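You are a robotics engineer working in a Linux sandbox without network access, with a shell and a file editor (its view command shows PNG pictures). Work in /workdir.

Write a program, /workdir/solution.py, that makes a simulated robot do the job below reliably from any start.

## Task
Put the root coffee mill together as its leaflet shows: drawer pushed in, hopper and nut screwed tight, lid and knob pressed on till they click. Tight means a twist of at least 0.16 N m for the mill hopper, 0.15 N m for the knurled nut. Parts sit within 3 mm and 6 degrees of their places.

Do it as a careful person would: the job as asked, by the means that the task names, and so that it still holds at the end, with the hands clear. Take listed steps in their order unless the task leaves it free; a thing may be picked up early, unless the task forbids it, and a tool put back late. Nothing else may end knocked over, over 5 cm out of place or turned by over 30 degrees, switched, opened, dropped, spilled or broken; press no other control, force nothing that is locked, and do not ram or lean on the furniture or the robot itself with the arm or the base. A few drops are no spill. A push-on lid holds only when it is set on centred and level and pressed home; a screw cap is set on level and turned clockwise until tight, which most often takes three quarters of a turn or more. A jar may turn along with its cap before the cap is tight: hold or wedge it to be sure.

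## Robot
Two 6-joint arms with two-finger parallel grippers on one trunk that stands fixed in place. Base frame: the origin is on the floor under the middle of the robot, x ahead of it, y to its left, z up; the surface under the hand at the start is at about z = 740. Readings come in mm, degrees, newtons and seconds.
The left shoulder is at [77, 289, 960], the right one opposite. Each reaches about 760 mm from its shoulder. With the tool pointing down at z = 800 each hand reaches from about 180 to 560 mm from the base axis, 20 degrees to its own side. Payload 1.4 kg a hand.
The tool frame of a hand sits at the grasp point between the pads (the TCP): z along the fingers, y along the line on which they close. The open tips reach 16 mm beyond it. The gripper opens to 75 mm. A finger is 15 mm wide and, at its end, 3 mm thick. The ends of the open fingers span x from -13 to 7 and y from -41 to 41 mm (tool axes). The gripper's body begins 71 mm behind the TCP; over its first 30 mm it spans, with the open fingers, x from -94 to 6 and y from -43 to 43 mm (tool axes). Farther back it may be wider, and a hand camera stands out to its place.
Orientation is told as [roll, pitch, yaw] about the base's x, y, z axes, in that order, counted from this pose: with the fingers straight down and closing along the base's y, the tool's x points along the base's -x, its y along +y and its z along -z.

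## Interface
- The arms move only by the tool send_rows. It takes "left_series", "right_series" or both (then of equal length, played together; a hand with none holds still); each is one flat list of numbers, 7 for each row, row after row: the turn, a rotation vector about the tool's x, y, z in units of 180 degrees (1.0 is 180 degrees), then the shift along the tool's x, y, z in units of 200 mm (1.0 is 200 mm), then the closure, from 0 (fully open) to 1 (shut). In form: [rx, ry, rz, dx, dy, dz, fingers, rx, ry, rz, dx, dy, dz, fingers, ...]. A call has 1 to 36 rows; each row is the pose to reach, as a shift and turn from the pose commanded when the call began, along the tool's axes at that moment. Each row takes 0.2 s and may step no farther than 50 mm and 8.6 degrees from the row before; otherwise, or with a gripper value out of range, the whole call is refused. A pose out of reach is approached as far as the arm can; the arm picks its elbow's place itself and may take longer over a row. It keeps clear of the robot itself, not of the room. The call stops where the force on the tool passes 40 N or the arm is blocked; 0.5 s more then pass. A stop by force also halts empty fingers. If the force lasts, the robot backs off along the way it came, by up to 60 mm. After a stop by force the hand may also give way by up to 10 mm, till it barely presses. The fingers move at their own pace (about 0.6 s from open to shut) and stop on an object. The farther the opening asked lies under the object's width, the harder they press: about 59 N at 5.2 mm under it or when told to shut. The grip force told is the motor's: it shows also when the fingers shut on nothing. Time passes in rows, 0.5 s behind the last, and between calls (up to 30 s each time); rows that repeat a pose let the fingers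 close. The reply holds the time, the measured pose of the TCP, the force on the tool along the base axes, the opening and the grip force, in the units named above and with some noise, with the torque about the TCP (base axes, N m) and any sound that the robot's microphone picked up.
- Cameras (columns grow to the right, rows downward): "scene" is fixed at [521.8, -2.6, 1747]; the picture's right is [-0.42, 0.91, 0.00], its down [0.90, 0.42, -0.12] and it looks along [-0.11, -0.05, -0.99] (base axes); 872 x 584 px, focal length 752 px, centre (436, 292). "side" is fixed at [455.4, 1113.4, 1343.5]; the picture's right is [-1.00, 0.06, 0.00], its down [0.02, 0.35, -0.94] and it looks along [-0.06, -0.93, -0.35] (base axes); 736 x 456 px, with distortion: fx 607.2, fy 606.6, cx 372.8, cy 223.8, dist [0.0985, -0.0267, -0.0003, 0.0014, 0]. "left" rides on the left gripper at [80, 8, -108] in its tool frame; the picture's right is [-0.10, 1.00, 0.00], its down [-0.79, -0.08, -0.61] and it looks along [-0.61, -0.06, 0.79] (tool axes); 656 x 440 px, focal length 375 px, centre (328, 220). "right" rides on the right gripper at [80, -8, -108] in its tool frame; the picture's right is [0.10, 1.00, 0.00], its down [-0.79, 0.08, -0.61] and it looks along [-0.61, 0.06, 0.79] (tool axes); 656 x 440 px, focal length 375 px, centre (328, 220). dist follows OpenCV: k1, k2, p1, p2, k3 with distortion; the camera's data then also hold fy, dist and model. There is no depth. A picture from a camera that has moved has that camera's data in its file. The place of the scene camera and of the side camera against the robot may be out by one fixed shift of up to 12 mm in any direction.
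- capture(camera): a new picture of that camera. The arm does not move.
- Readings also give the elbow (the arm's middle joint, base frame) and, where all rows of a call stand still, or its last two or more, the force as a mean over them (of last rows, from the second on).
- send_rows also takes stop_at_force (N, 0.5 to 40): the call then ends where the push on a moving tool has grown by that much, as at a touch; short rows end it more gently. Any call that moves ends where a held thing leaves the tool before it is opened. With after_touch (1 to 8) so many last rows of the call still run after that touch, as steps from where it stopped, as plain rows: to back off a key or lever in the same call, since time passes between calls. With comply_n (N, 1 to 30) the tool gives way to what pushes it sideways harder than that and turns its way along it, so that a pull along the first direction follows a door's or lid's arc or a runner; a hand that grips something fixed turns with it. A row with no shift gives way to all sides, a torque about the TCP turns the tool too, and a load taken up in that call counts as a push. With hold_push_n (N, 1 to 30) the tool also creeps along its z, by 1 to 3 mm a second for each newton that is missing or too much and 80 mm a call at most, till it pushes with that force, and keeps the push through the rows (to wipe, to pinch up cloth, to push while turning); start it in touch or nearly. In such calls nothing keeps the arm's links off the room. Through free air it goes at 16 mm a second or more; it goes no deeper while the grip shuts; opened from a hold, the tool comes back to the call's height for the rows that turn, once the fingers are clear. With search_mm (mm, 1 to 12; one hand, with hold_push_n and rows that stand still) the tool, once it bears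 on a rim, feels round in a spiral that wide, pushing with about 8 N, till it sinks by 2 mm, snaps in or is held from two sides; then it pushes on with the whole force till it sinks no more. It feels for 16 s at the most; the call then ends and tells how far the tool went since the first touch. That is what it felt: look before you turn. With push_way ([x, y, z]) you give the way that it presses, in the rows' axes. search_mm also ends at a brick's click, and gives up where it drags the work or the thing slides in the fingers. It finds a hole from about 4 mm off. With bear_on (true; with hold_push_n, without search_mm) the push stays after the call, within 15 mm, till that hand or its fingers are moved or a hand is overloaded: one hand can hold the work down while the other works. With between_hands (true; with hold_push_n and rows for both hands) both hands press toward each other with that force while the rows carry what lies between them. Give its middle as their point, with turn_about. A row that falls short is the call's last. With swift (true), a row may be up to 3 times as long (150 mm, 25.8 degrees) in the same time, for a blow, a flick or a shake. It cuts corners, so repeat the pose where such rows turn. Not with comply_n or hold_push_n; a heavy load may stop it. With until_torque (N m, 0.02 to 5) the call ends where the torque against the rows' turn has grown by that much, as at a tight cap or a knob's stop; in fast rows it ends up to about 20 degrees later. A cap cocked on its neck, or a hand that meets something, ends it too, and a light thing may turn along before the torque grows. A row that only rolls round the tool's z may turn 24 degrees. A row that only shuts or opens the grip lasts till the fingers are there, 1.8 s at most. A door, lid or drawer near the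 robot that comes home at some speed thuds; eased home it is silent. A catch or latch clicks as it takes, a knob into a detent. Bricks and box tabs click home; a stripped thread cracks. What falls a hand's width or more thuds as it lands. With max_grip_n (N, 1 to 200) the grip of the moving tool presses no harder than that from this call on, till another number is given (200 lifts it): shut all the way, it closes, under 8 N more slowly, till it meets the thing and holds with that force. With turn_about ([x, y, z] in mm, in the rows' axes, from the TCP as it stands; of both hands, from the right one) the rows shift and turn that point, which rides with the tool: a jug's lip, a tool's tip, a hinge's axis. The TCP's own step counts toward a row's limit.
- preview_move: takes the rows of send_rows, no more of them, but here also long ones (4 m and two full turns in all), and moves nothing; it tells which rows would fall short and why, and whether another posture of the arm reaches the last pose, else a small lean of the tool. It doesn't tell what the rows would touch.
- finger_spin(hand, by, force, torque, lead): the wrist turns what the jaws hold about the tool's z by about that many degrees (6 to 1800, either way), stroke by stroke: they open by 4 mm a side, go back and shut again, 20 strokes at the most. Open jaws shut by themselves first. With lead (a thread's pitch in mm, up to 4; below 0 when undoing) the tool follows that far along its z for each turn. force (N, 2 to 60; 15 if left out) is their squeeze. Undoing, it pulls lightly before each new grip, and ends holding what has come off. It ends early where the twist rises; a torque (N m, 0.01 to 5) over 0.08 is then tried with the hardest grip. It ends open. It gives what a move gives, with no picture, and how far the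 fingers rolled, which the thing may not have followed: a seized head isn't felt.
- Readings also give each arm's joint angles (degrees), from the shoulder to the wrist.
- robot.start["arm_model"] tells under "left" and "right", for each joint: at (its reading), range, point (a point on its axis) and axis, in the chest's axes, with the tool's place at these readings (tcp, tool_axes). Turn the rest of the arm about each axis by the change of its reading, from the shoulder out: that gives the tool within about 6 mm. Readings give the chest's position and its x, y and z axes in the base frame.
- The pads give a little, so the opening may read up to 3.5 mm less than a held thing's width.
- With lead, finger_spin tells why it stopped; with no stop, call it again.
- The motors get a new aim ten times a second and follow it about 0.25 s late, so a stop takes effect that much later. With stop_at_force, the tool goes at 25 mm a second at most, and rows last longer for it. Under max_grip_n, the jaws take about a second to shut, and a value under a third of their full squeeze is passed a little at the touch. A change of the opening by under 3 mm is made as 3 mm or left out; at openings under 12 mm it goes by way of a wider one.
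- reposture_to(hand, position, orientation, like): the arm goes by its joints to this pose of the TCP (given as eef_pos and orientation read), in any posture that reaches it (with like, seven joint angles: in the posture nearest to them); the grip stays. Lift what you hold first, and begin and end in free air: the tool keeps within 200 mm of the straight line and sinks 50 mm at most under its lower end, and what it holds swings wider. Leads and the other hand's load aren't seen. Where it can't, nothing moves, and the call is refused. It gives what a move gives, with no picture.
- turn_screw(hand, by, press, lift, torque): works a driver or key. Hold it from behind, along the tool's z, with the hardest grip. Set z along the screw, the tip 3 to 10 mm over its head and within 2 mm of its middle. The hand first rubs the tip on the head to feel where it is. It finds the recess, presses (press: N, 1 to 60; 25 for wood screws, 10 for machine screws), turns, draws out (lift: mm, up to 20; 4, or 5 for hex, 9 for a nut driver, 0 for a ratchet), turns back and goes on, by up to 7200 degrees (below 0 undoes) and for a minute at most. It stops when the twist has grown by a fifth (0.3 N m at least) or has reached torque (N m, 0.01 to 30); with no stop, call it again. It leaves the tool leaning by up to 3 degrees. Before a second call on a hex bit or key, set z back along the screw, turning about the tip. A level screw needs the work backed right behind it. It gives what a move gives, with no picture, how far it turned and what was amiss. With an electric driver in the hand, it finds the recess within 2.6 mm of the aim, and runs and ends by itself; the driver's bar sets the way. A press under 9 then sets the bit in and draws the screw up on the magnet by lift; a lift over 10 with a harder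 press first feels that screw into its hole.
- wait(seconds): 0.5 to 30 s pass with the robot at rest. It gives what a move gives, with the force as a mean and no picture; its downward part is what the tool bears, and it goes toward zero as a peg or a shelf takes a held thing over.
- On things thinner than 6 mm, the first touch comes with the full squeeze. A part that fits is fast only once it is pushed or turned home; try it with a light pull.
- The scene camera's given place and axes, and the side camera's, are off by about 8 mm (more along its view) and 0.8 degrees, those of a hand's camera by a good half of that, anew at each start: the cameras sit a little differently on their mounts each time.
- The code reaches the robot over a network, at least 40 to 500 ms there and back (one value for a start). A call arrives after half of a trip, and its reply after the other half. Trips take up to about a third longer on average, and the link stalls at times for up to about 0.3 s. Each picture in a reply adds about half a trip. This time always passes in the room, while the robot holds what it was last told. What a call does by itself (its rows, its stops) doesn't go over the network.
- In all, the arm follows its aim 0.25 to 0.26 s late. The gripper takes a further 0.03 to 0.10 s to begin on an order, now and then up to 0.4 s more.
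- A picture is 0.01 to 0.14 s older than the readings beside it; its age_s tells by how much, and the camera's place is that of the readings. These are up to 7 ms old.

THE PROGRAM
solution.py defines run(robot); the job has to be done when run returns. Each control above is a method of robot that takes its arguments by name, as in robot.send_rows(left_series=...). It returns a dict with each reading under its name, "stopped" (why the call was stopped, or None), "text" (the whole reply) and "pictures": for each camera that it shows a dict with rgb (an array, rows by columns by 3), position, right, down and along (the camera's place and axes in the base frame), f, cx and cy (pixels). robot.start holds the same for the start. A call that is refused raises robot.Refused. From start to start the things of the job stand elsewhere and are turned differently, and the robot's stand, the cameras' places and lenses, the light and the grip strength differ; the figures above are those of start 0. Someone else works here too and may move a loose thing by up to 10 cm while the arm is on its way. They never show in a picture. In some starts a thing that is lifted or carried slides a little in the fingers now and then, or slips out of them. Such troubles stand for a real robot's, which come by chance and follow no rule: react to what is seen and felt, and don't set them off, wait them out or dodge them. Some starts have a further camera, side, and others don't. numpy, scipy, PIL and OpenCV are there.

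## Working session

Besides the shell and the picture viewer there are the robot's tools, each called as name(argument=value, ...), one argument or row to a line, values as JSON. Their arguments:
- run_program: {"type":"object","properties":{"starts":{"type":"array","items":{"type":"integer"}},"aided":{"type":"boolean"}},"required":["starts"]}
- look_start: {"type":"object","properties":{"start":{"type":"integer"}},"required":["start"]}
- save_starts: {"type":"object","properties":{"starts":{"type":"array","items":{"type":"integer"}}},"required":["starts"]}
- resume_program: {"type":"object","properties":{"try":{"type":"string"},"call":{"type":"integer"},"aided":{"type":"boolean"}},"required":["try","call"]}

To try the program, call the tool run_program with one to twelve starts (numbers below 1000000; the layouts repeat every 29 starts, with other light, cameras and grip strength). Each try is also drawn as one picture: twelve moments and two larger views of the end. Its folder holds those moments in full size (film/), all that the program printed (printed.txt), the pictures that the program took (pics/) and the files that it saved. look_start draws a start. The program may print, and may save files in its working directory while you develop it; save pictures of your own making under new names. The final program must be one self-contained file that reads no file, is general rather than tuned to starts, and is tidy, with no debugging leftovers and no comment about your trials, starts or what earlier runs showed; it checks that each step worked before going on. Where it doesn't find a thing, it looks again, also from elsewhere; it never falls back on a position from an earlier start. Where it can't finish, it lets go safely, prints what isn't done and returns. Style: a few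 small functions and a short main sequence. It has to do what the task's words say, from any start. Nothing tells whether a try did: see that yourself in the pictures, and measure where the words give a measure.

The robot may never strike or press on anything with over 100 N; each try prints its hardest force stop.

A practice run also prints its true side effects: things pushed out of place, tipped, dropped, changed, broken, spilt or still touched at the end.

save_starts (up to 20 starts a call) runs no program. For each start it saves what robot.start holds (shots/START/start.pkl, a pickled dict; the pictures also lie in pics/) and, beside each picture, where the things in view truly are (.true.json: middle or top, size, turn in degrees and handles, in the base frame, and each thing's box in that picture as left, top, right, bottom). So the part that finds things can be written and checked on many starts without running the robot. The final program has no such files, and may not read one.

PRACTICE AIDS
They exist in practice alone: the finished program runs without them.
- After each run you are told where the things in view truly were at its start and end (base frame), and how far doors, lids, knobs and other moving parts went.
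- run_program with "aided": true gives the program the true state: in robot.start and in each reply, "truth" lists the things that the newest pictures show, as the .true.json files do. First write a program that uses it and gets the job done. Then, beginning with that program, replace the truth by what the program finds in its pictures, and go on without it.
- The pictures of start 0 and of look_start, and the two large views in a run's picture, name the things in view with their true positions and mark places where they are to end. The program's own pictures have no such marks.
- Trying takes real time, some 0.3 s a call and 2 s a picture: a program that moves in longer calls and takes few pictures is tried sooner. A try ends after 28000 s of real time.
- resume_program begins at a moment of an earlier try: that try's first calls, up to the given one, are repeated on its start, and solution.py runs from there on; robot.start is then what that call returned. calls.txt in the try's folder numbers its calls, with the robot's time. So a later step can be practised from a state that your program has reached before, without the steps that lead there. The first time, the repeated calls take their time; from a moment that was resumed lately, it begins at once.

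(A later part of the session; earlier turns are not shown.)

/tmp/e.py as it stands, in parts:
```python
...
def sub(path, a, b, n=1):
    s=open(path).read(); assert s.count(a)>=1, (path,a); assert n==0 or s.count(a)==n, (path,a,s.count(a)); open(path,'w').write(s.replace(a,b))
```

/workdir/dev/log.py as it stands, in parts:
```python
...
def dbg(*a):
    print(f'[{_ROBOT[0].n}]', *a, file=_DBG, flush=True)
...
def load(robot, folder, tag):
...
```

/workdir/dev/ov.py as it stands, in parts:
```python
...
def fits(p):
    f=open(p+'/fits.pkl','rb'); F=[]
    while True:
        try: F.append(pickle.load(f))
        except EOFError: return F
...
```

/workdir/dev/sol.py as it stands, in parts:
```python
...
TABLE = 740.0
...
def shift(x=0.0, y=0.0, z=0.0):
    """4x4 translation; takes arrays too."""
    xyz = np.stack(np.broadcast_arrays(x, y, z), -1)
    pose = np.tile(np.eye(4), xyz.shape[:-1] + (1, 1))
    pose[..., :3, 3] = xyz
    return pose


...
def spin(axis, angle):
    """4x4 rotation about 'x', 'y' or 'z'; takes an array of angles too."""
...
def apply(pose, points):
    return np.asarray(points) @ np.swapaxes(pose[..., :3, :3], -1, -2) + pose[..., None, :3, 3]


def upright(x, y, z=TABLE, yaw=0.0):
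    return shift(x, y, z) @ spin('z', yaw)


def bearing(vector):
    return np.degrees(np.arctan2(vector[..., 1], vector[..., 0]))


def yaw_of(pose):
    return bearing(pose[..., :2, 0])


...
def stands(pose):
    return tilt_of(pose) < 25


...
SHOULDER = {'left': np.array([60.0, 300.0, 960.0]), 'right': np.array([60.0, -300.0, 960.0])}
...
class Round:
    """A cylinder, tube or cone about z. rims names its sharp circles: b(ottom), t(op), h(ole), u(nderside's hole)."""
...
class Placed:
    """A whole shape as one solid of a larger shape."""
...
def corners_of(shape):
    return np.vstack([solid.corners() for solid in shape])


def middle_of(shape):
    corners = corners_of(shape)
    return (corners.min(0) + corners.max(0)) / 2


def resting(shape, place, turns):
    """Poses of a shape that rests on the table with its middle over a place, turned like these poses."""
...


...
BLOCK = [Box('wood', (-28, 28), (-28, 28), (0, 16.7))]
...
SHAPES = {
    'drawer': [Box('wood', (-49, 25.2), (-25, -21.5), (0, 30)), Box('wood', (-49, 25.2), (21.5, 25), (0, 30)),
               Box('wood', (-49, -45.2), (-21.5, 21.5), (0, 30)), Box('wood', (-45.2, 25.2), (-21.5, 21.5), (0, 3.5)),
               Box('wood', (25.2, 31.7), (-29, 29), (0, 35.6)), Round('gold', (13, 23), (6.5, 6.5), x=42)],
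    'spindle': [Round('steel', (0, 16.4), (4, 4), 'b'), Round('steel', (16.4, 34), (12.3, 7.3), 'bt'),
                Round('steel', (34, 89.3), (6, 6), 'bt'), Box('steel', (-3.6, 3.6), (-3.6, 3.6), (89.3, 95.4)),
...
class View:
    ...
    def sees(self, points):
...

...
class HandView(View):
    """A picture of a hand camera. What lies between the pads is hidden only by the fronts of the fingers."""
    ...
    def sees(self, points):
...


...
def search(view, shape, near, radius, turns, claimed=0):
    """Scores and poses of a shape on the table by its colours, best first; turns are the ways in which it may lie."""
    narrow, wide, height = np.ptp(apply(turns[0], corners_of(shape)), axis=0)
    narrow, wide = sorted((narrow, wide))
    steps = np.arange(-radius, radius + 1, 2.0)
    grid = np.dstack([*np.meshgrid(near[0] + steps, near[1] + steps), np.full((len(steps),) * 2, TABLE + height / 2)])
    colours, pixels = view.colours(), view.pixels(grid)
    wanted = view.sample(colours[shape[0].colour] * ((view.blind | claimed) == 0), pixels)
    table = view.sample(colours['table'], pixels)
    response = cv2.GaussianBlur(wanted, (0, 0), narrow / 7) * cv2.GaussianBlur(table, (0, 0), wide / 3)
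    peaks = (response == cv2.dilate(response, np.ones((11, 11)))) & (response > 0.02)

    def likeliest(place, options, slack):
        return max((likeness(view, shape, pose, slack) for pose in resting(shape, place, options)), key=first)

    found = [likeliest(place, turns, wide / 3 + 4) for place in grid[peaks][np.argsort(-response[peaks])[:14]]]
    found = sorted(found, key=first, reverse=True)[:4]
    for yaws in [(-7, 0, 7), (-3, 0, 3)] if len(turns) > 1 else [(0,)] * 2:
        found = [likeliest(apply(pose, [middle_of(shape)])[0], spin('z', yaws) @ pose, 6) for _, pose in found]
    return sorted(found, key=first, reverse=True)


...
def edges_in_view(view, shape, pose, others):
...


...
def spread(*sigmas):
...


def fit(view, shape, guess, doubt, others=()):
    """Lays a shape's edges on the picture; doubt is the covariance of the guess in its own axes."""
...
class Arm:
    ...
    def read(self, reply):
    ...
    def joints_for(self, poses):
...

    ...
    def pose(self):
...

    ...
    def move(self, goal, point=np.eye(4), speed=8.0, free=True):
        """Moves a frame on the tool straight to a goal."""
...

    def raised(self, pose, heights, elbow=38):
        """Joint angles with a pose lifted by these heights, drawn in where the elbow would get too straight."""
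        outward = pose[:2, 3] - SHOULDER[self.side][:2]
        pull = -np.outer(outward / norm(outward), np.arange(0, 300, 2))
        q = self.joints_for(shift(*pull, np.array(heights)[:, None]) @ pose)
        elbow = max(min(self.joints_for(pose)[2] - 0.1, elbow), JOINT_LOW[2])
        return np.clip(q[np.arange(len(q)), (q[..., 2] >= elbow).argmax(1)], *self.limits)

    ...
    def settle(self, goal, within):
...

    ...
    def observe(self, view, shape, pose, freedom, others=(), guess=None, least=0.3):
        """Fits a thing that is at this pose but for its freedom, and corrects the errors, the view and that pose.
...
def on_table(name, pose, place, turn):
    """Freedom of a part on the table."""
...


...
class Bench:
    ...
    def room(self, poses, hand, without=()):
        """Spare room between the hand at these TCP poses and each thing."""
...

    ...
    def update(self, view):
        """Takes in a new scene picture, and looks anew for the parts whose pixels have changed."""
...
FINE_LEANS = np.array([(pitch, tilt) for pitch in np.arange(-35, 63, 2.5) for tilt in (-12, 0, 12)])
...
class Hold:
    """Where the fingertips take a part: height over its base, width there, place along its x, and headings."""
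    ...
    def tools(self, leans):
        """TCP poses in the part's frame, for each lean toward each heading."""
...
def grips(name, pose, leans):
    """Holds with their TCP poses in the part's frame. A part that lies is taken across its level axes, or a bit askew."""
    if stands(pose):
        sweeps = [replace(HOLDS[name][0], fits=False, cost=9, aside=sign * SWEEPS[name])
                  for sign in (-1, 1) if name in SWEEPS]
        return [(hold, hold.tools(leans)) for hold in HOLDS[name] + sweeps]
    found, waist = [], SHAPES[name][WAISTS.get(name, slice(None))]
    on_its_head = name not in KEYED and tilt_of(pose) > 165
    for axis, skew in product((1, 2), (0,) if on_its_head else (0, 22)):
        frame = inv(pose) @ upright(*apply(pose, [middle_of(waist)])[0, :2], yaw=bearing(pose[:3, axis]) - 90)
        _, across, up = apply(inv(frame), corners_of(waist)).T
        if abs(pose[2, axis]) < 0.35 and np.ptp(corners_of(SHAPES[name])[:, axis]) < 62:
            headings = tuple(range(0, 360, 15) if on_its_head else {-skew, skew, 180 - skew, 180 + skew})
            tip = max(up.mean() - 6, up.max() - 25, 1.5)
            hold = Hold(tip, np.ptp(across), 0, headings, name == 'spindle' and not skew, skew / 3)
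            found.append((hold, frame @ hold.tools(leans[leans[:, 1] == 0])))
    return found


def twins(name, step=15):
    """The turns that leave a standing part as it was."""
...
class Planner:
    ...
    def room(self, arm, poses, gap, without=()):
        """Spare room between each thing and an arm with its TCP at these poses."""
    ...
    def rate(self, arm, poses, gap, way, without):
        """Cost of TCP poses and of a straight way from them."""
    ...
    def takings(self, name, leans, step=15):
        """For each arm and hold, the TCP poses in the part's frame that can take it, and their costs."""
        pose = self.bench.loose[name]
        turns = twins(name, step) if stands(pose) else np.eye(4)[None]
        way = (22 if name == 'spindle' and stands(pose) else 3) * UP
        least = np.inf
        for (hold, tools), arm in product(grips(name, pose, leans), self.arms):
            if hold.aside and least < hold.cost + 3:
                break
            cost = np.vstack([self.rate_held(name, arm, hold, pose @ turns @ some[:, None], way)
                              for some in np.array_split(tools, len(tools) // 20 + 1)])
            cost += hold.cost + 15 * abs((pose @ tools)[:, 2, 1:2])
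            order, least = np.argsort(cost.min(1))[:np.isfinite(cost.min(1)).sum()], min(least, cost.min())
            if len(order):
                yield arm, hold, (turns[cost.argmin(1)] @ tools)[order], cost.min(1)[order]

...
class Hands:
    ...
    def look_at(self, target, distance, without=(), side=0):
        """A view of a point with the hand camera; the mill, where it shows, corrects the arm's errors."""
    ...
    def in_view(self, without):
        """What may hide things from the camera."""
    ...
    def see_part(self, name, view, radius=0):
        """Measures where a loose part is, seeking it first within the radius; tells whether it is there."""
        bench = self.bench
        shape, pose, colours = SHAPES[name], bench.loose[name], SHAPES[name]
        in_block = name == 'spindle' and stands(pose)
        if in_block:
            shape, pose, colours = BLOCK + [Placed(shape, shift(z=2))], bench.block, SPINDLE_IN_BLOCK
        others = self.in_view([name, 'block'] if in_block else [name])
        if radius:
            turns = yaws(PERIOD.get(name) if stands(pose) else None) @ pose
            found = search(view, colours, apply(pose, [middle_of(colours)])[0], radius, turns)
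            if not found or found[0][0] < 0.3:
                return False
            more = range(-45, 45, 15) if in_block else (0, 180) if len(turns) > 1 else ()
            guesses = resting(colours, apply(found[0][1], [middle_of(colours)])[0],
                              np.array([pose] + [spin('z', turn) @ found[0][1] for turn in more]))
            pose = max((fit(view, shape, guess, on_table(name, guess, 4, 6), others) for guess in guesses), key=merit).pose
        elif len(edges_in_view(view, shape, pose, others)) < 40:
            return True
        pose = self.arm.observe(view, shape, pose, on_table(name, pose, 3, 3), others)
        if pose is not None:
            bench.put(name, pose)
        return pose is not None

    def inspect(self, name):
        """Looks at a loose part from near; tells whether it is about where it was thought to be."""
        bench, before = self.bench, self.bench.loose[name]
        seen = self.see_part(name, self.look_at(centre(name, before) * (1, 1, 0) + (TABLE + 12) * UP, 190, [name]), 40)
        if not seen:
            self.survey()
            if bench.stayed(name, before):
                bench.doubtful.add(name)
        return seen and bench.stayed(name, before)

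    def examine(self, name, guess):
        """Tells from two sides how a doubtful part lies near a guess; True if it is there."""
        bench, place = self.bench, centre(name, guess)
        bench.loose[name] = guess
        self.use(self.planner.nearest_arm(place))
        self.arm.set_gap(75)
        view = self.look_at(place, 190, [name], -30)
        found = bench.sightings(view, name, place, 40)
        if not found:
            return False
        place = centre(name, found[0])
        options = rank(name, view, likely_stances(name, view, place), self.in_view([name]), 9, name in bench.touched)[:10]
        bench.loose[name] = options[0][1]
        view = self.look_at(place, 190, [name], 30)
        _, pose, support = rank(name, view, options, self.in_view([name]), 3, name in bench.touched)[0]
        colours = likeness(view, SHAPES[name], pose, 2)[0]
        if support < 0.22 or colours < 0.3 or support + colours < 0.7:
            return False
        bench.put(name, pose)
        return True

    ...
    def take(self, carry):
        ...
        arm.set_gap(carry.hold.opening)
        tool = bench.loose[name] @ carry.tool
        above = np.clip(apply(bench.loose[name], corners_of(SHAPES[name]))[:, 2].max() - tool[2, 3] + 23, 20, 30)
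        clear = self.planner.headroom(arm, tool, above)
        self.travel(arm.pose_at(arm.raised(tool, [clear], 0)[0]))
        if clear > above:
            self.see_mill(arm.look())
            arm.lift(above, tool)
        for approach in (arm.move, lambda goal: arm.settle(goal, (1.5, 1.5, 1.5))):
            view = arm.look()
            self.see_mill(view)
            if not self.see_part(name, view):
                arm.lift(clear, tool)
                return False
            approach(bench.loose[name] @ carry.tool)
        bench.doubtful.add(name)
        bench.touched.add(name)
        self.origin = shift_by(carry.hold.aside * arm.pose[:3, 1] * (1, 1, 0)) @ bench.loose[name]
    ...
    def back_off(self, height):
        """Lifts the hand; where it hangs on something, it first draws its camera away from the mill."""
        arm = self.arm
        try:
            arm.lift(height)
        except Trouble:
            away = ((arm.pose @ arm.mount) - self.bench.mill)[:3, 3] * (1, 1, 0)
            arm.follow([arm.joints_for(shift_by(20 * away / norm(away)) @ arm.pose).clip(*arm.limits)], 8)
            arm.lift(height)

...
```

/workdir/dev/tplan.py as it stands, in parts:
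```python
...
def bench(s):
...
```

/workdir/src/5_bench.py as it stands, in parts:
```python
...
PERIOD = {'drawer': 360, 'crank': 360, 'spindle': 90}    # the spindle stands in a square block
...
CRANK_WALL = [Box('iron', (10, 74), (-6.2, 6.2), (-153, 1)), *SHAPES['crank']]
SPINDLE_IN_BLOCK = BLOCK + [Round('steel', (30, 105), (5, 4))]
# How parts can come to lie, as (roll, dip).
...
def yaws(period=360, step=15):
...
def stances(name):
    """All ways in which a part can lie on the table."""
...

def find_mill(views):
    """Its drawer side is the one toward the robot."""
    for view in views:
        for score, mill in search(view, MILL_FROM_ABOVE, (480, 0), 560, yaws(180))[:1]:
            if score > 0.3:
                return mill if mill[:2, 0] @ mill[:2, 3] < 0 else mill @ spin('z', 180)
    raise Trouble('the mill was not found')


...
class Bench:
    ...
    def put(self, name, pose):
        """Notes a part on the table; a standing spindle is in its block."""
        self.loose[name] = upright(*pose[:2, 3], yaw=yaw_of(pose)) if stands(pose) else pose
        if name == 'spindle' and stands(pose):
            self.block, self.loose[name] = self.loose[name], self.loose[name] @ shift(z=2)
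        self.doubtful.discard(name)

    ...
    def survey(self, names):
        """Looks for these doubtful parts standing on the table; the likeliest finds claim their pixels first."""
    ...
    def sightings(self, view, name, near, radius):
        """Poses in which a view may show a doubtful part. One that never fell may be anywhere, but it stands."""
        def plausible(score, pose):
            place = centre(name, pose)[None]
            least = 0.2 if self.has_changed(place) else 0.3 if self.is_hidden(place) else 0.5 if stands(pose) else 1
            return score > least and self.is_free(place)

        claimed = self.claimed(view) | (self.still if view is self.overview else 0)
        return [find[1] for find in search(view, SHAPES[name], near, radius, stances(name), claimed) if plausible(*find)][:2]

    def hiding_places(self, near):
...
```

```bash
cd /workdir; cat > /tmp/t.py <<'E'
import sys; sys.path.insert(0,'/workdir/dev'); import rd,re,pickle,ck,numpy as np
np.set_printoptions(precision=1, suppress=True, linewidth=170)
run='/workdir/runs/038_start22'; L=rd.load(run,False)
for n in 336,338,339,340,341,421,422,423,424:
    r=L[n][2]
    if L[n][0]!='capture': print(n,L[n][0],len(L[n][1].get('right_series',[]))//7,r['right_eef_pos'],r['right_orientation'],r['right_joint angles'],r['right_contact_force'],r['right_ft_torque']); 
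print(L[338][2]['text'][-500:]); print(np.array(L[338][1]['right_series']).reshape(-1,7)[:8,:6]*[180,180,180,200,200,200])
G,h=ck.get('038_start22','4'); print({k:v[:3,3] for k,v in h.bench.loose.items()},h.bench.mill[:3,3],h.arms[1].errors)
E
python3 /tmp/t.py; sed -n '/STEP set_crank/,$p' runs/038_start22/dbg.txt | sed -n '/CARRY crank/,$p' | head -14 | cut -c1-120; python3 dev/ov.py 038_start22 337 421 423 -k3 -s0.8
```

```text
336 send_rows 21 [482.9, -164.7, 781.8] [-1.2, -42.2, 17.2] [18.4, 31.2, 0.0, 123.7, -17.1, 92.0, 0.9] [1.2, 0.1, -0.8] [0.03, 0.02, 0.04]
338 send_rows 16 [480.7, -164.2, 756.0] [-1.1, -41.4, 17.5] [18.5, 35.8, 0.0, 123.8, -21.0, 91.8, 0.7] [-0.9, 0.1, 0.4] [-0.06, 0.04, -0.03]
339 send_rows 2 [480.9, -164.0, 756.3] [-1.2, -41.5, 17.5] [18.5, 35.8, 0.0, 123.8, -21.0, 91.8, 0.8] [-0.5, -0.3, 0.3] [0.01, 0.03, -0.01]
340 send_rows 10 [481.3, -163.7, 755.9] [-1.2, -41.8, 17.6] [18.5, 35.9, 0.0, 123.9, -21.7, 91.8, 0.7] [-0.7, -1.3, -0.6] [0.05, -0.05, -0.01]
341 send_rows 17 [480.1, -164.6, 784.8] [-1.1, -40.7, 17.3] [18.5, 30.5, 0.0, 122.7, -14.0, 91.8, 0.9] [-0.4, -1.2, -0.9] [0.02, -0.02, -0.06]
422 send_rows 17 [424.5, -264.0, 746.9] [-2.1, -40.8, 2.5] [7.6, 28.9, 0.0, 142.5, -31.9, 95.5, 3.9] [-3.7, -1.4, 6.1] [0.1, 0.11, 0.1]
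424 send_rows 14 [429.7, -261.7, 746.4] [-2.1, -42.1, 2.3] [8.1, 29.9, 0.0, 142.3, -33.9, 96.0, 4.3] [-0.6, -0.7, 1.6] [0.07, 0.01, 0.06]
_finger_gap: 39.7
right_grip_force: 0.1
right_joint angles: [18.5, 35.8, 0.0, 123.8, -21.0, 91.8, 0.7]
right_elbow: [226.0, -245.0, 1173.9]
right joints allow a turn about the tool's z of: [120.0, -120.0]
chest position: [0.0, 0.1, 960.1]
chest axes: [[1.0, 0.0, 0.0], [0.0, 1.0, 0.0], [0.0, 0.0, 1.0]]
stops so far: 1, the hardest at 40 N
stopped in row 6 (right hand): the force on the tool passed its limit at 40 N (the readings are from after the stop); the commanded pose is now the measured one
[[-1.2  1.8  0.3 10.2  7.1  9.6]
 [ 1.2 -1.7 -0.4 -0.4 -6.6  2.4]
 [ 1.2 -1.6 -0.5  4.5 -6.2  8.4]
 [-1.4  1.8  0.1 23.5  8.1 24.4]
 [-1.3  1.8  0.1 23.3  7.9 24.2]
 [ 1.1 -1.5 -0.5  7.4 -5.6 11.7]
 [ 1.  -1.5 -0.5  7.6 -5.4 11.9]
 [-1.2  1.6  0.1 22.6  7.3 23.7]]
{'lid': array([ 487.5, -162.1,  740. ]), 'nut': array([716.8, 160. , 740. ]), 'spacer': array([ 355. , -148.6,  740. ]), 'crank': array([ 434.8, -265.7,  740. ]), 'knob': array([ 442.7, -388.2,  740. ])} [578.8 -34.  740. ] [ -0.1  -0.2   0.   -2.5  -0.5   1.5 -11.1  -2.1  -1.3]
[416] CARRY crank right pitch 45 45 cost 3.8 tip 1 SEAT
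[417]   follow r 43 miss [ 0.2 -0.7  1.6] 
[418]   fit mill s=0.34 n=452 d=[-2.2 -1.9 -3.5 -0.4  0.7 -0.7]
[418]   fit crank s=0.44 n=317 d=[-0.2 -2.  -0.   0.   0.   3.2]
[418]   fit crank s=0.45 n=317 d=[-0.1 -0.3 -0.   0.  -0.   0.3]
[418]   fit crank s=0.27 n=336 d=[ 0.   0.2 -0.   0.   0.   0.3]
[418]   fit crank s=0.45 n=317 d=[ 0.2  0.1 -0.8  0.1  0.1 -0.1]
[418] t=1302 take
[420]   follow r 86 miss [ 0.5 -1.4  0.3] 
[421]   fit mill s=0.60 n=862 d=[ 3.   5.2  1.2 -0.3 -0.6  0.5]
[421]   fit crank s=0.49 n=292 d=[-4.4 -2.1 -0.6  0.   0.1 -0.8]
[422]   follow r 8 miss [-5.3 -1.7 -0.2] 
[423]   fit mill s=0.53 n=746 d=[ 0.2  0.4  1.2  0.2 -0.1 -0. ]
[423]   fit crank s=0.49 n=274 d=[-2.4 -0.2  0.7 -0.1 -0.1  0.1]
```

View /tmp/a.png

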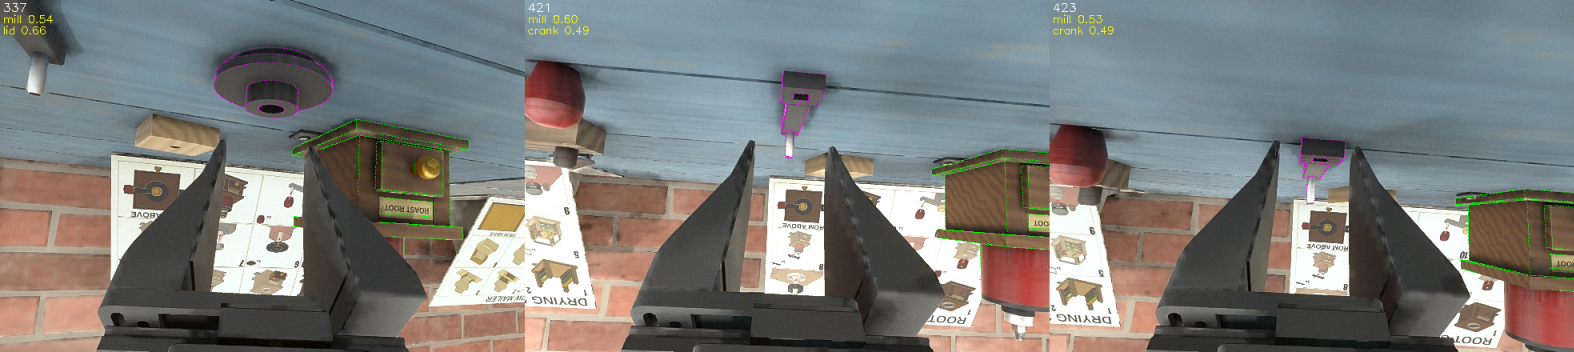

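```bash
cd /workdir; cat > /tmp/t.py <<'E'
import sys,glob,os; sys.path.insert(0,'/workdir/dev'); import rd,re,pickle,numpy as np
np.set_printoptions(precision=0, suppress=True, linewidth=170)
for run in sorted(glob.glob('/workdir/runs/03[4-8]_*')):
    if not os.path.exists(run+'/dbg.txt'): continue
    txt=open(run+'/dbg.txt').read().split('\n'); L=None; last=''
    for l in txt:
        if re.search(r't=\d+ \w',l): last=l.split(' ',2)[2]
        if 'CARRY' in l: car=l.split('CARRY')[1][:30]
        if 'EVENT' in l and ('passed its limit' in l or 'blocked' in l):
            n=int(l[1:l.index(']')]); L=L or rd.load(run,False); r=L[n][2]; s='left' if 'left_series' in L[n][1] else 'right'
            print(os.path.basename(run),n,last,'|',car,'|',np.array(r[s+'_eef_pos']),np.delete(r[s+'_joint angles'],2),re.findall(r'row \d+',l)[0],len(L[n][1][s+'_series'])//7,re.findall(r'at (\d+) N',l) or 'blocked')
E
python3 /tmp/t.py
```

```text
034_start7 421 lower lid |  lid right pitch 30 30 cost 2. | [ 562. -118.  885.] [20. 48. 59. 47. 91.  5.] row 20 28 blocked
035_start18 91 leave drawer |  drawer right pitch 0 0 cost 2 | [460. -75. 783.] [ 42.  46. 105. -23.  87.  -3.] row 5 16 ['40']
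035_start18 102 survey |  drawer right pitch 0 0 cost 2 | [461. -75. 782.] [ 42.  46. 102. -18.  86.  -4.] row 6 24 ['40']
035_start18 113 survey |  drawer right pitch 0 0 cost 2 | [462. -76. 781.] [ 42.  46. 102. -20.  86.  -3.] row 6 24 ['40']
035_start18 206 put_down |  hopper right pitch 63 63 cost | [741. -88. 824.] [17. 74. 44. -2. 90. -0.] row 6 31 ['40']
035_start18 214 survey |  hopper right pitch 63 63 cost | [744. -96. 819.] [17. 77. 36.  6. 91.  1.] row 7 36 blocked
035_start18 218 survey |  hopper right pitch 63 63 cost | [744. -96. 811.] [17. 82. 26. 14. 91.  1.] row 7 36 blocked
035_start18 224 recover |  hopper right pitch 63 63 cost | [743. -94. 811.] [17. 82. 27. 13. 90.  1.] row 5 12 ['41']
035_start18 229 recover |  hopper right pitch 63 63 cost | [743. -94. 811.] [17. 82. 28. 12. 90.  1.] row 10 12 ['41']
035_start18 237 recover |  hopper right pitch 63 63 cost | [744. -96. 809.] [16. 84. 22. 17. 90.  2.] row 2 12 blocked
035_start18 243 recover |  hopper right pitch 63 63 cost | [744. -96. 810.] [16. 84. 24. 15. 89.  2.] row 7 22 blocked
035_start18 255 recover |  hopper right pitch 63 63 cost | [743. -93. 812.] [16. 81. 28. 12. 89.  2.] row 3 22 ['40']
035_start18 259 survey |  hopper right pitch 63 63 cost | [743. -93. 811.] [16. 82. 26. 14. 89.  2.] row 7 36 blocked
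035_start18 265 STEP let_go hands |  hopper right pitch 63 63 cost | [743. -93. 810.] [16. 84. 22. 16. 89.  2.] row 3 36 blocked
035_start18 271 recover |  hopper right pitch 63 63 cost | [742. -91. 813.] [16. 80. 30. 10. 88.  2.] row 10 12 ['40']
035_start18 280 recover |  hopper right pitch 63 63 cost | [743. -92. 812.] [16. 81. 29. 12. 88.  2.] row 3 22 ['40']
035_start18 284 survey |  hopper right pitch 63 63 cost | [742. -92. 808.] [16. 86. 18. 18. 88.  2.] row 5 36 blocked
035_start18 291 recover |  hopper right pitch 63 63 cost | [743. -92. 811.] [16. 82. 26. 14. 88.  2.] row 6 22 blocked
035_start18 295 survey |  hopper right pitch 63 63 cost | [742. -90. 811.] [16. 82. 27. 13. 88.  2.] row 6 36 blocked
035_start18 299 survey |  hopper right pitch 63 63 cost | [742. -90. 810.] [16. 84. 22. 17. 87.  2.] row 6 36 blocked
035_start18 306 recover |  hopper right pitch 63 63 cost | [742. -90. 810.] [16. 84. 23. 16. 87.  2.] row 7 22 blocked
035_start18 313 recover |  hopper right pitch 63 63 cost | [741. -87. 812.] [17. 81. 28. 12. 87.  1.] row 3 22 ['40']
035_start21 137 recover |  burr right pitch 15 15 cost 4 | [ 214. -210.  822.] [ 29. -18. 157.  27.  77. -57.] row 8 10 blocked
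035_start21 158 recover |  burr right pitch 15 15 cost 4 | [ 215. -209.  820.] [ 29. -17. 157.  26.  76. -57.] row 5 10 blocked
035_start21 180 recover |  burr right pitch 15 15 cost 4 | [ 219. -210.  820.] [ 29. -17. 157.  26.  77. -57.] row 1 10 blocked
035_start21 202 recover |  burr right pitch 15 15 cost 4 | [ 213. -210.  822.] [ 30. -18. 157.  27.  77. -56.] row 2 10 blocked
035_start21 213 recover |  burr right pitch 15 15 cost 4 | [ 212. -212.  822.] [ 30. -19. 158.  28.  77. -57.] row 4 10 blocked
035_start5 137 take |  hopper right pitch 53 53 cost | [653. -53. 831.] [ 27.  60.  62.   7. 113.  15.] row 11 21 blocked
035_start5 152 take |  hopper right pitch 53 53 cost | [654. -56. 834.] [ 27.  59.  64.   5. 113.  14.] row 10 22 ['40']
035_start5 167 take |  hopper right pitch 53 53 cost | [654. -54. 834.] [ 27.  60.  64.   5. 113.  15.] row 12 23 blocked
035_start5 182 take |  hopper right pitch 53 53 cost | [652. -56. 833.] [ 28.  59.  64.   5. 114.  15.] row 10 21 ['40']
035_start5 197 take |  hopper right pitch 53 53 cost | [653. -53. 832.] [ 27.  60.  63.   6. 113.  15.] row 11 22 blocked
035_start5 212 take |  hopper right pitch 53 53 cost | [652. -56. 834.] [ 28.  59.  64.   5. 114.  14.] row 10 21 ['40']
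035_start5 227 take |  hopper right pitch 53 53 cost | [652. -55. 831.] [ 28.  60.  63.   6. 113.  14.] row 10 21 ['40']
035_start5 242 take |  hopper right pitch 53 53 cost | [651. -57. 832.] [ 27.  59.  64.   6. 114.  14.] row 10 21 ['42']
035_start5 257 take |  hopper right pitch 53 53 cost | [653. -54. 832.] [ 27.  60.  63.   6. 113.  15.] row 11 22 ['40']
035_start5 272 take |  hopper right pitch 53 53 cost | [654. -54. 833.] [ 27.  60.  63.   6. 113.  15.] row 12 23 blocked
035_start5 287 take |  hopper right pitch 53 53 cost | [652. -53. 833.] [ 28.  59.  64.   5. 113.  15.] row 10 22 ['40']
035_start5 302 take |  hopper right pitch 53 53 cost | [653. -55. 832.] [ 27.  60.  63.   6. 113.  15.] row 10 22 ['40']
035_start5 317 take |  hopper right pitch 53 53 cost | [650. -55. 831.] [ 28.  59.  64.   6. 113.  14.] row 10 21 ['41']
035_start5 332 take |  hopper right pitch 53 53 cost | [653. -54. 832.] [ 27.  60.  63.   6. 113.  15.] row 11 22 ['40']
035_start7 320 lower lid |  lid right pitch 38 38 cost 2. | [ 563. -118.  885.] [20. 45. 65. 41. 94.  7.] row 19 28 blocked
036_start24 528 take |  lid right pitch 40 -35 cost 3 | [372.  94. 760.] [ 49.  44. 103.  -6.  79. -17.] row 7 16 ['40']
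036_start3 560 recover |  burr right pitch 15 15 cost 2 | [ 206. -116.  825.] [ 49.  -1. 142.  25.  79. -34.] row 2 10 blocked
036_start3 682 recover |  lid right pitch -30 -30 cost  | [ 189. -234.  812.] [ 31.  22. 131.  51.  91.  -7.] row 3 10 blocked
036_start3 702 recover |  lid right pitch -30 -30 cost  | [ 185. -233.  814.] [ 32.  17. 135.  48.  91.  -7.] row 6 10 blocked
036_start3 703 recover |  lid right pitch -30 -30 cost  | [ 188. -231.  830.] [ 32.  14. 134.  52.  91.  -7.] row 5 17 blocked
036_start3 707 recover |  lid right pitch -30 -30 cost  | [ 188. -230.  826.] [ 32.  15. 134.  51.  91.  -7.] row 6 10 blocked
036_start3 708 recover |  lid right pitch -30 -30 cost  | [ 188. -230.  826.] [ 32.  15. 134.  51.  91.  -7.] row 2 18 blocked
037_start10 41 leave drawer |  drawer left pitch 0 0 cost 1. | [307. 318. 805.] [ -4.  -4. 156.  -0.  89.  -3.] row 33 36 ['49']
037_start11 52 survey |  drawer left pitch 0 0 cost 0. | [305. 377. 810.] [-21.  -5. 156.  -2.  81. -14.] row 23 35 ['70']
037_start17 74 leave drawer |  drawer left pitch 0 0 cost 2. | [310. 430. 808.] [-31.   2. 150.  -1.  77. -27.] row 31 36 ['70']
037_start17 76 recover |  drawer left pitch 0 0 cost 2. | [310. 428. 808.] [-31.   2. 150.  -1.  77. -27.] row 2 10 blocked
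037_start26 316 take |  spacer right pitch 30 30 cost | [ 446. -190.  758.] [ 12.  33. 119.   2.  74. -26.] row 6 16 ['40']
037_start8 59 recover |  drawer right pitch 15 15 cost | [197. -88. 820.] [ 57.   4. 139.  24.  82. -31.] row 2 10 blocked
037_start8 71 recover |  drawer right pitch 8 8 cost 3 | [197. -86. 816.] [ 60.  10. 132.  30.  87. -29.] row 3 10 blocked
037_start8 83 recover |  drawer right pitch 23 23 cost | [198. -90. 819.] [ 54.  -1. 145.  17.  77. -34.] row 2 10 blocked
037_start8 441 take |  crank right pitch 38 38 cost  | [ 324. -181.  757.] [ 14.  19. 147.  -8.  60. -49.] row 7 17 ['40']
038_start20 345 recover |  spacer right pitch -35 -35 co | [182. -95. 856.] [ 45.  30. 108.  66.  74.  20.] row 2 10 blocked
038_start22 338 take |  lid right pitch 45 45 cost 3. | [ 481. -164.  756.] [ 18.  36. 124. -21.  92.   1.] row 6 16 ['40']
038_start22 424 take |  crank right pitch 45 45 cost  | [ 430. -262.  746.] [  8.  30. 142. -34.  96.   4.] row 8 14 ['40']
```

```bash
cd /workdir; cat > /tmp/t.py <<'E'
import sys; sys.path.insert(0,'/workdir/dev'); import ck, numpy as np, time
np.set_printoptions(precision=1, suppress=True, linewidth=170)
for tag in '1','5':
    G,h=ck.get('038_start7',tag); b=h.bench; P=h.planner; globals().update(G)
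    arm=h.arms[1]; pose=b.loose['spacer']
    for tilt in (-48,-36,-24,-12,0,12,24,36,48):
        leans=np.array([(p,tilt) for p in np.arange(0,75,2.5)])
        hold=Hold(5,0); tools=twins('spacer',4)@hold.tools(leans)[:,None]
        cost=P.rate(arm,pose@tools,0,(0,0,3),['spacer']); k=np.unravel_index(cost.argmin(),cost.shape); p=pose@tools[k]
        if np.isfinite(cost.min()): print(tag,tilt,leans[k[0]],cost.min().round(1),arm.joints_for(p),{k:v.round(1) for k,v in P.room(arm,p[None],0,['spacer']).items() if v<15})
    for y in (-75,-55,-35,-15,5,25,45,65):
        out=[]
        for x in (-80,-90,-100):
            b.loose['spacer']=b.mill@shift(x,y); out.append(min((c[0] for *_,c in P.takings('spacer',FINE_LEANS,8)),default=np.inf))
        print(y,np.array(out))
E
OMP_NUM_THREADS=1 python3 /tmp/t.py
```

```text
1 0 [52.5  0. ] 63.1 [  9.   81.3  33.8  27.1  35.9 -32. ] {'mill': array([-7.3]), 'leaflet': array([-8.4]), 'table': array([-2.4])}
1 24 [52.5 24. ] 46.5 [ 6.7 84.1 32.  22.1 37.6 -0.1] {'mill': array([-4.2]), 'leaflet': array([9.1]), 'table': array([-6.1])}
1 36 [47.5 36. ] 14.0 [ 5.7 85.9 30.4 21.2 37.9 15.6] {'mill': array([-2.8]), 'leaflet': array([-7.4]), 'table': array([1.8])}
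-75 [ inf 38.  12.1]
-55 [21.1 11.5  5.4]
-35 [14.8  8.7  3.8]
-15 [10.6  5.9  3.3]
5 [7.2 4.3 2.9]
25 [5.8 4.2 2. ]
45 [4.5 3.  1.8]
65 [1.8 1.6 1.4]
5 0 [52.5  0. ] 62.8 [  9.   81.1  34.2  27.   36.1 -31.9] {'hopper': array([14.8]), 'mill': array([-7.3]), 'leaflet': array([-8.4]), 'table': array([-2.4])}
5 24 [45. 24.] 20.8 [ 8.4 83.4 30.1 27.5 28.5  6.9] {'mill': array([-4.8]), 'table': array([11.9])}
5 36 [47.5 36. ] 13.6 [ 5.6 85.5 31.1 20.9 38.1 15.7] {'mill': array([-2.8]), 'leaflet': array([-7.4]), 'table': array([1.8])}
-75 [ inf 37.8 10.5]
-55 [20.9 11.3  5.3]
-35 [14.4  8.4  3.7]
-15 [10.6  5.8  3.3]
5 [7.2 4.3 2.9]
25 [5.7 4.2 2. ]
45 [4.5 3.  1.7]
65 [1.8 1.2 1.1]
```

```bash
cd /workdir; cat > /tmp/t.py <<'E'
import sys,glob,os,pickle,re; sys.path.insert(0,'/workdir/dev'); import ck, rd, ov, cv2, numpy as np
np.set_printoptions(precision=2, suppress=True, linewidth=200)
pos,neg,P,N=[],[],{}, {}
for run in sorted(glob.glob('/workdir/runs/03[78]_*')):
    f=os.path.basename(run)
    if not os.path.exists(run+'/ck_3.pkl'): continue
    G,h=ck.get(f,'2'); globals().update({k:v for k,v in G.items() if k[0]!='_'}); b=h.bench; L=rd.load(run,False); F=ov.fits(run)
    n1,n2=(pickle.load(open(run+f'/ck_{k}.pkl','rb'))['n'] for k in (1,2))
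    def view(x):
        p=list(L[x['n']][2]['pictures'].values())[0]; p=dict(p,rgb=cv2.imdecode(np.frombuffer(p['rgb'],np.uint8),1)[...,::-1])
        v=HandView(p,h.arms[0].mount,60); v.pose=x['view']; return v
    x=[x for x in F if n1<x['n']<n2 and x['name']=='other']
    x=[y for y in x if y['n']==x[0]['n']][-1]; v=view(x); bl=x['pose']
    sp=lambda v,bl: fit(v,SHAPES['spindle'],bl@shift(z=2),spread(.7,.7,.5,.7,.7,.1),[(BLOCK,bl)])
    r=sp(v,bl); pos.append((r.support,x['support'])); k=0
    for x in F:
        if x['n']>n2 and x['name']=='mill' and 'scene' not in L[x['n']][2]['pictures'] and k<2 and 120<np.linalg.norm(x['view'][:3,3]-bl[:3,3])<280:
            v=view(x)
            if v.sees(apply(bl,[(0,0,17),(0,0,60),(0,0,100)])).all():
                q=fit(v,BLOCK,bl,spread(2,2,1,.2,.2,2))
                if q.support>0.35: neg.append(sp(v,q.pose).support); k+=1
    txt=open(run+'/dbg.txt').read()
    for m in re.finditer(r'\[(\d+)\] CARRY (\w+)',txt):
        n,name=int(m[1]),m[2]; x=next((x for x in F if n<x['n']<n+7 and x['name']==name),None)
        if x:
            v=view(x); P.setdefault(name,[]).append(max(y['support'] for y in F if y['n']==x['n'] and y['name']==name))
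            for d in (45,0),(0,-45):
                g=shift(*np.array(d)*(2 if name in('drawer','crank','hopper','lid') else 1))@x['pose']; q=fit(v,SHAPES[name],g,on_table(name,g,4,6))
                if q.count>40: N.setdefault(name,[]).append(q.support)
print(np.array(sorted(pos)).T); print(np.sort(neg))
for k in P: print(k,np.sort(P[k])[:6],np.sort(N[k])[-6:])
E
OMP_NUM_THREADS=1 python3 /tmp/t.py
```

```text
Traceback (most recent call last):
  File "/tmp/t.py", line 7, in <module>
    G,h=ck.get(f,'2'); globals().update({k:v for k,v in G.items() if k[0]!='_'}); b=h.bench; L=rd.load(run,False); F=ov.fits(run)
                                                                                               ~~~~~~~^^^^^^^^^^^
  File "/workdir/dev/rd.py", line 5, in load
    f=open(p+'/log.pkl','rb'); L=[]
           ~^~~~~~~~~~~
TypeError: unsupported operand type(s) for +: 'function' and 'str'
```

```bash
cd /workdir; sed -i "s/for k,v in G.items() if k\[0\]!='_'/for k,v in G.items() if k[0]!='_' and k!='run'/" /tmp/t.py; OMP_NUM_THREADS=1 python3 /tmp/t.py
```

```text
[[0.39 0.41 0.41 0.44 0.45 0.45 0.46 0.47 0.47 0.47 0.47 0.48 0.49 0.49 0.49 0.49 0.5  0.51 0.53 0.54 0.54]
 [0.54 0.48 0.51 0.57 0.57 0.55 0.53 0.55 0.56 0.58 0.61 0.56 0.56 0.58 0.59 0.59 0.57 0.6  0.62 0.6  0.67]]
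[0.03 0.03 0.04 0.04 0.04 0.05 0.05 0.06 0.06 0.08 0.09 0.09 0.1  0.14]
drawer [0.49 0.49 0.51 0.52 0.55 0.55] [0.15 0.18 0.19 0.19 0.2  0.24]
burr [0.36 0.43 0.43 0.44 0.45 0.45] [0.14 0.15 0.15 0.16 0.17 0.18]
hopper [0.47 0.51 0.52 0.52 0.52 0.54] [0.16 0.16 0.17 0.17 0.18 0.18]
lid [0.49 0.54 0.55 0.56 0.56 0.57] [0.15 0.16 0.16 0.18 0.21 0.24]
spacer [0.37 0.41 0.43 0.43 0.44 0.46] [0.15 0.15 0.15 0.17 0.19 0.2 ]
crank [0.39 0.42 0.44 0.44 0.44 0.45] [0.23 0.23 0.23 0.23 0.25 0.29]
nut [0.53 0.55 0.57 0.57 0.58 0.61] [0.14 0.14 0.14 0.16 0.16 0.18]
knob [0.42 0.45 0.56 0.57 0.58 0.58] [0.23 0.25 0.26 0.26 0.31 0.4 ]
```

```bash
cd /workdir; cp -r src /tmp/src_038; cat /tmp/e.py; cat > /tmp/p.py <<'E'
import sys; sys.path.insert(0,'/tmp'); from e import sub
V,A,B,P,H,J=(f'/workdir/src/{n}.py' for n in('3_vision','4_arm','5_bench','6_plan','7_hands','8_job'))
# A
sub(V,"""    narrow, wide, height = np.ptp(apply(turns[0], corners_of(shape)), axis=0)
    narrow, wide = sorted((narrow, wide))
    steps = np.arange(-radius, radius + 1, 2.0)
    grid = np.dstack([*np.meshgrid(near[0] + steps, near[1] + steps), np.full((len(steps),) * 2, TABLE + height / 2)])
""","""    narrow, wide = sorted(np.ptp(apply(turns[0], corners_of(shape))[:, :2], axis=0))
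    main = [solid for solid in shape if solid.colour == shape[0].colour]
    level = np.median(apply(resting(shape, near, turns), [middle_of(main)])[..., 2])
    steps = np.arange(-radius, radius + 1, 2.0)
    grid = np.dstack([*np.meshgrid(near[0] + steps, near[1] + steps), np.full((len(steps),) * 2, level)])
""")
# B, C
sub(H,'''        if in_block:
            shape, pose, colours = BLOCK + [Placed(shape, shift(z=2))], bench.block, SPINDLE_IN_BLOCK
        others = self.in_view([name, 'block'] if in_block else [name])
        if radius:
            turns = yaws(PERIOD.get(name) if stands(pose) else None) @ pose
            found = search(view, colours, apply(pose, [middle_of(colours)])[0], radius, turns)
            if not found or found[0][0] < 0.3:
                return False
            more = range(-45, 45, 15) if in_block else (0, 180) if len(turns) > 1 else ()
            guesses = resting(colours, apply(found[0][1], [middle_of(colours)])[0],
                              np.array([pose] + [spin('z', turn) @ found[0][1] for turn in more]))
            pose = max((fit(view, shape, guess, on_table(name, guess, 4, 6), others) for guess in guesses), key=merit).pose
        elif len(edges_in_view(view, shape, pose, others)) < 40:
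            return True
        pose = self.arm.observe(view, shape, pose, on_table(name, pose, 3, 3), others)
        if pose is not None:
            bench.put(name, pose)
        return pose is not None
''','''        if in_block:
            shape, colours = BLOCK + [Placed(shape, IN_BLOCK)], SPINDLE_IN_BLOCK
            pose = upright(*pose[:2, 3], yaw=yaw_of(pose))
        others = self.in_view([name, 'block'] if in_block else [name])
        if radius:
            turns = yaws(PERIOD.get(name) if stands(pose) else None) @ pose
            more = range(-45, 45, 15) if in_block else (0, 180) if len(turns) > 1 else ()
            guesses, middle = [pose], [middle_of(colours)]
            for score, match in search(view, colours, apply(pose, middle)[0], radius, turns)[:1]:
                options = np.array([pose] + [spin('z', turn) @ match for turn in more])
                guesses += list(resting(colours, apply(match, middle)[0], options)) * (score > 0.3)
            found = max((fit(view, shape, guess, on_table(name, guess, 4, 6), others) for guess in guesses), key=merit)
            if len(guesses) == 1 and (found.support < 0.42 or found.count < 60):
                return False
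            pose = found.pose
        elif len(edges_in_view(view, shape, pose, others)) < 40:
            return True
        pose = self.arm.observe(view, shape, pose, on_table(name, pose, 3, 3), others)
        if pose is None or in_block and radius and not holds_spindle(view, pose):
            return False
        bench.put(name, pose)
        return True
''')
sub(H,'''        view = self.look_at(place, 190, [name], -30)
        found =''','''        view = self.look_at(place, 190, [name], -30)
        if name == 'spindle' and stands(guess) and self.see_part(name, view, 40):
            return True
        found =''')
sub(B,'''def find_mill(views):''','''def holds_spindle(view, block):
    freedom = spread(0.7, 0.7, 0.5, 0.7, 0.7, 0.1)
    return fit(view, SHAPES['spindle'], block @ IN_BLOCK, freedom, [(BLOCK, block)]).support > 0.22


def find_mill(views):''')
sub(B,"SPINDLE_IN_BLOCK = BLOCK + [Round('steel', (30, 105), (5, 4))]","SPINDLE_IN_BLOCK, IN_BLOCK = BLOCK + [Round('steel', (30, 105), (5, 4))], shift(z=2)")
sub(B,"self.loose[name] @ shift(z=2)","self.loose[name] @ IN_BLOCK")
sub(B,'''        claimed = self.claimed(view) | (self.still if view is self.overview else 0)
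        return [find[1] for find in search(view, SHAPES[name], near, radius, stances(name), claimed) if plausible(*find)][:2]
''','''        shape, turns, without = SHAPES[name], stances(name), []
        if name == 'spindle' and name not in self.touched:
            shape, turns, without = SPINDLE_IN_BLOCK, yaws(90), ['block']
        claimed = self.claimed(view, without) | (self.still if view is self.overview else 0)
        return [find[1] for find in search(view, shape, near, radius, turns, claimed) if plausible(*find)][:2]
''')
# I
sub(H,'''        if not seen:
            self.survey()
''','''        if not seen:
            self.arm.mishaps.append(self.arm.pose)
            self.survey()
''')
# D
sub(A,'''        """Joint angles with a pose lifted by these heights, drawn in where the elbow would get too straight."""
        outward = pose[:2, 3] - SHOULDER[self.side][:2]
        pull = -np.outer(outward / norm(outward), np.arange(0, 300, 2))
        q = self.joints_for(shift(*pull, np.array(heights)[:, None]) @ pose)
''','''        """Joint angles with a pose lifted by these heights: off the trunk, and drawn in where the elbow gets too straight."""
        outward, heights = pose[:2, 3] - SHOULDER[self.side][:2], np.array(heights)[:, None]
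        pull = -np.outer(outward / norm(outward), np.arange(0, 300, 2))
        push = np.clip(0.7 * heights, 0, self.trunk_overlap(pose))
        q = self.joints_for(shift(pull[0] + push, pull[1], heights) @ pose)
''')
sub(A,'''    def raised(self, pose''','''    def trunk_overlap(self, pose):
        """How far a TCP pose lies within the zone before the robot's shelf from which it cannot rise straight."""
        return max(230 - pose[0, 3] + self.errors[6], 0) * (pose[2, 3] < 920 and abs(pose[1, 3]) < 450)

    def raised(self, pose''')
# E
sub(H,'''        """Lifts the hand; where it hangs on something, it first draws its camera away from the mill."""''',
'''        """Lifts the hand; where it hangs on something, it first draws it away from the trunk or its camera from the mill."""''')
sub(H,'''            away = ((arm.pose @ arm.mount) - self.bench.mill)[:3, 3] * (1, 1, 0)
''','''            away = ((arm.pose @ arm.mount) - self.bench.mill)[:3, 3] * (1, 1, 0)
            away = np.array([1, 0, 0]) if arm.pose[0, 3] < 270 else away
''')
# G
sub(H,'''        for approach in (arm.move, lambda goal: arm.settle(goal, (1.5, 1.5, 1.5))):
''','''        for approach in (lambda goal: arm.move(shift(z=4) @ goal), lambda goal: arm.settle(goal, (1.5, 1.5, 1.5))):
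''')
# F
sub(P,'''    for axis, skew in product((1, 2), (0,) if on_its_head else (0, 22)):
        frame = inv(pose) @ upright(*apply(pose, [middle_of(waist)])[0, :2], yaw=bearing(pose[:3, axis]) - 90)
        _, across, up = apply(inv(frame), corners_of(waist)).T
        if abs(pose[2, axis]) < 0.35 and np.ptp(corners_of(SHAPES[name])[:, axis]) < 62:
            headings = tuple(range(0, 360, 15) if on_its_head else {-skew, skew, 180 - skew, 180 + skew})
            tip = max(up.mean() - 6, up.max() - 25, 1.5)
            hold = Hold(tip, np.ptp(across), 0, headings, name == 'spindle' and not skew, skew / 3)
''','''    for skew, axis in product((0,) if on_its_head else (0, 22, 45, 67, 90), (1, 2)):
        frame = inv(pose) @ upright(*apply(pose, [middle_of(waist)])[0, :2], yaw=bearing(pose[:3, axis]) - 90)
        _, across, up = apply(inv(frame), corners_of(waist)).T
        stout = skew < 30 or np.ptp(apply(inv(frame @ spin('z', skew)), corners_of(waist))[:, 1]) < np.ptp(across) + 7
        if stout and abs(pose[2, axis]) < 0.35 and np.ptp(corners_of(SHAPES[name])[:, axis]) < 62:
            headings = tuple(range(0, 360, 15) if on_its_head else {-skew, skew, 180 - skew, 180 + skew})
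            tip = max(up.mean() - 6, up.max() - 25, 1.5)
            hold = Hold(tip, np.ptp(across), 0, headings, name == 'spindle' and not skew, min(skew / 3, 14 + skew / 30))
''')
sub(P,"            if hold.aside and least < hold.cost + 3:\n","            if hold.cost > 8 and least < hold.cost + 3:\n")
E
python3 /tmp/p.py; dev/build.sh dev/log.py; grep -n "def is_free" -A4 src/5_bench.py
```

```text
import re
def sub(path, a, b, n=1):
    s=open(path).read(); assert s.count(a)>=1, (path,a); assert n==0 or s.count(a)==n, (path,a,s.count(a)); open(path,'w').write(s.replace(a,b))
236:    def is_free(self, places):
237-        """Whether no thing whose place is sure takes up these places."""
238-        return np.all([distance > (20 if thing == 'trunk' else 0)
239-                       for thing, distance in self.distances(places, self.doubtful)], 0)
240-
```

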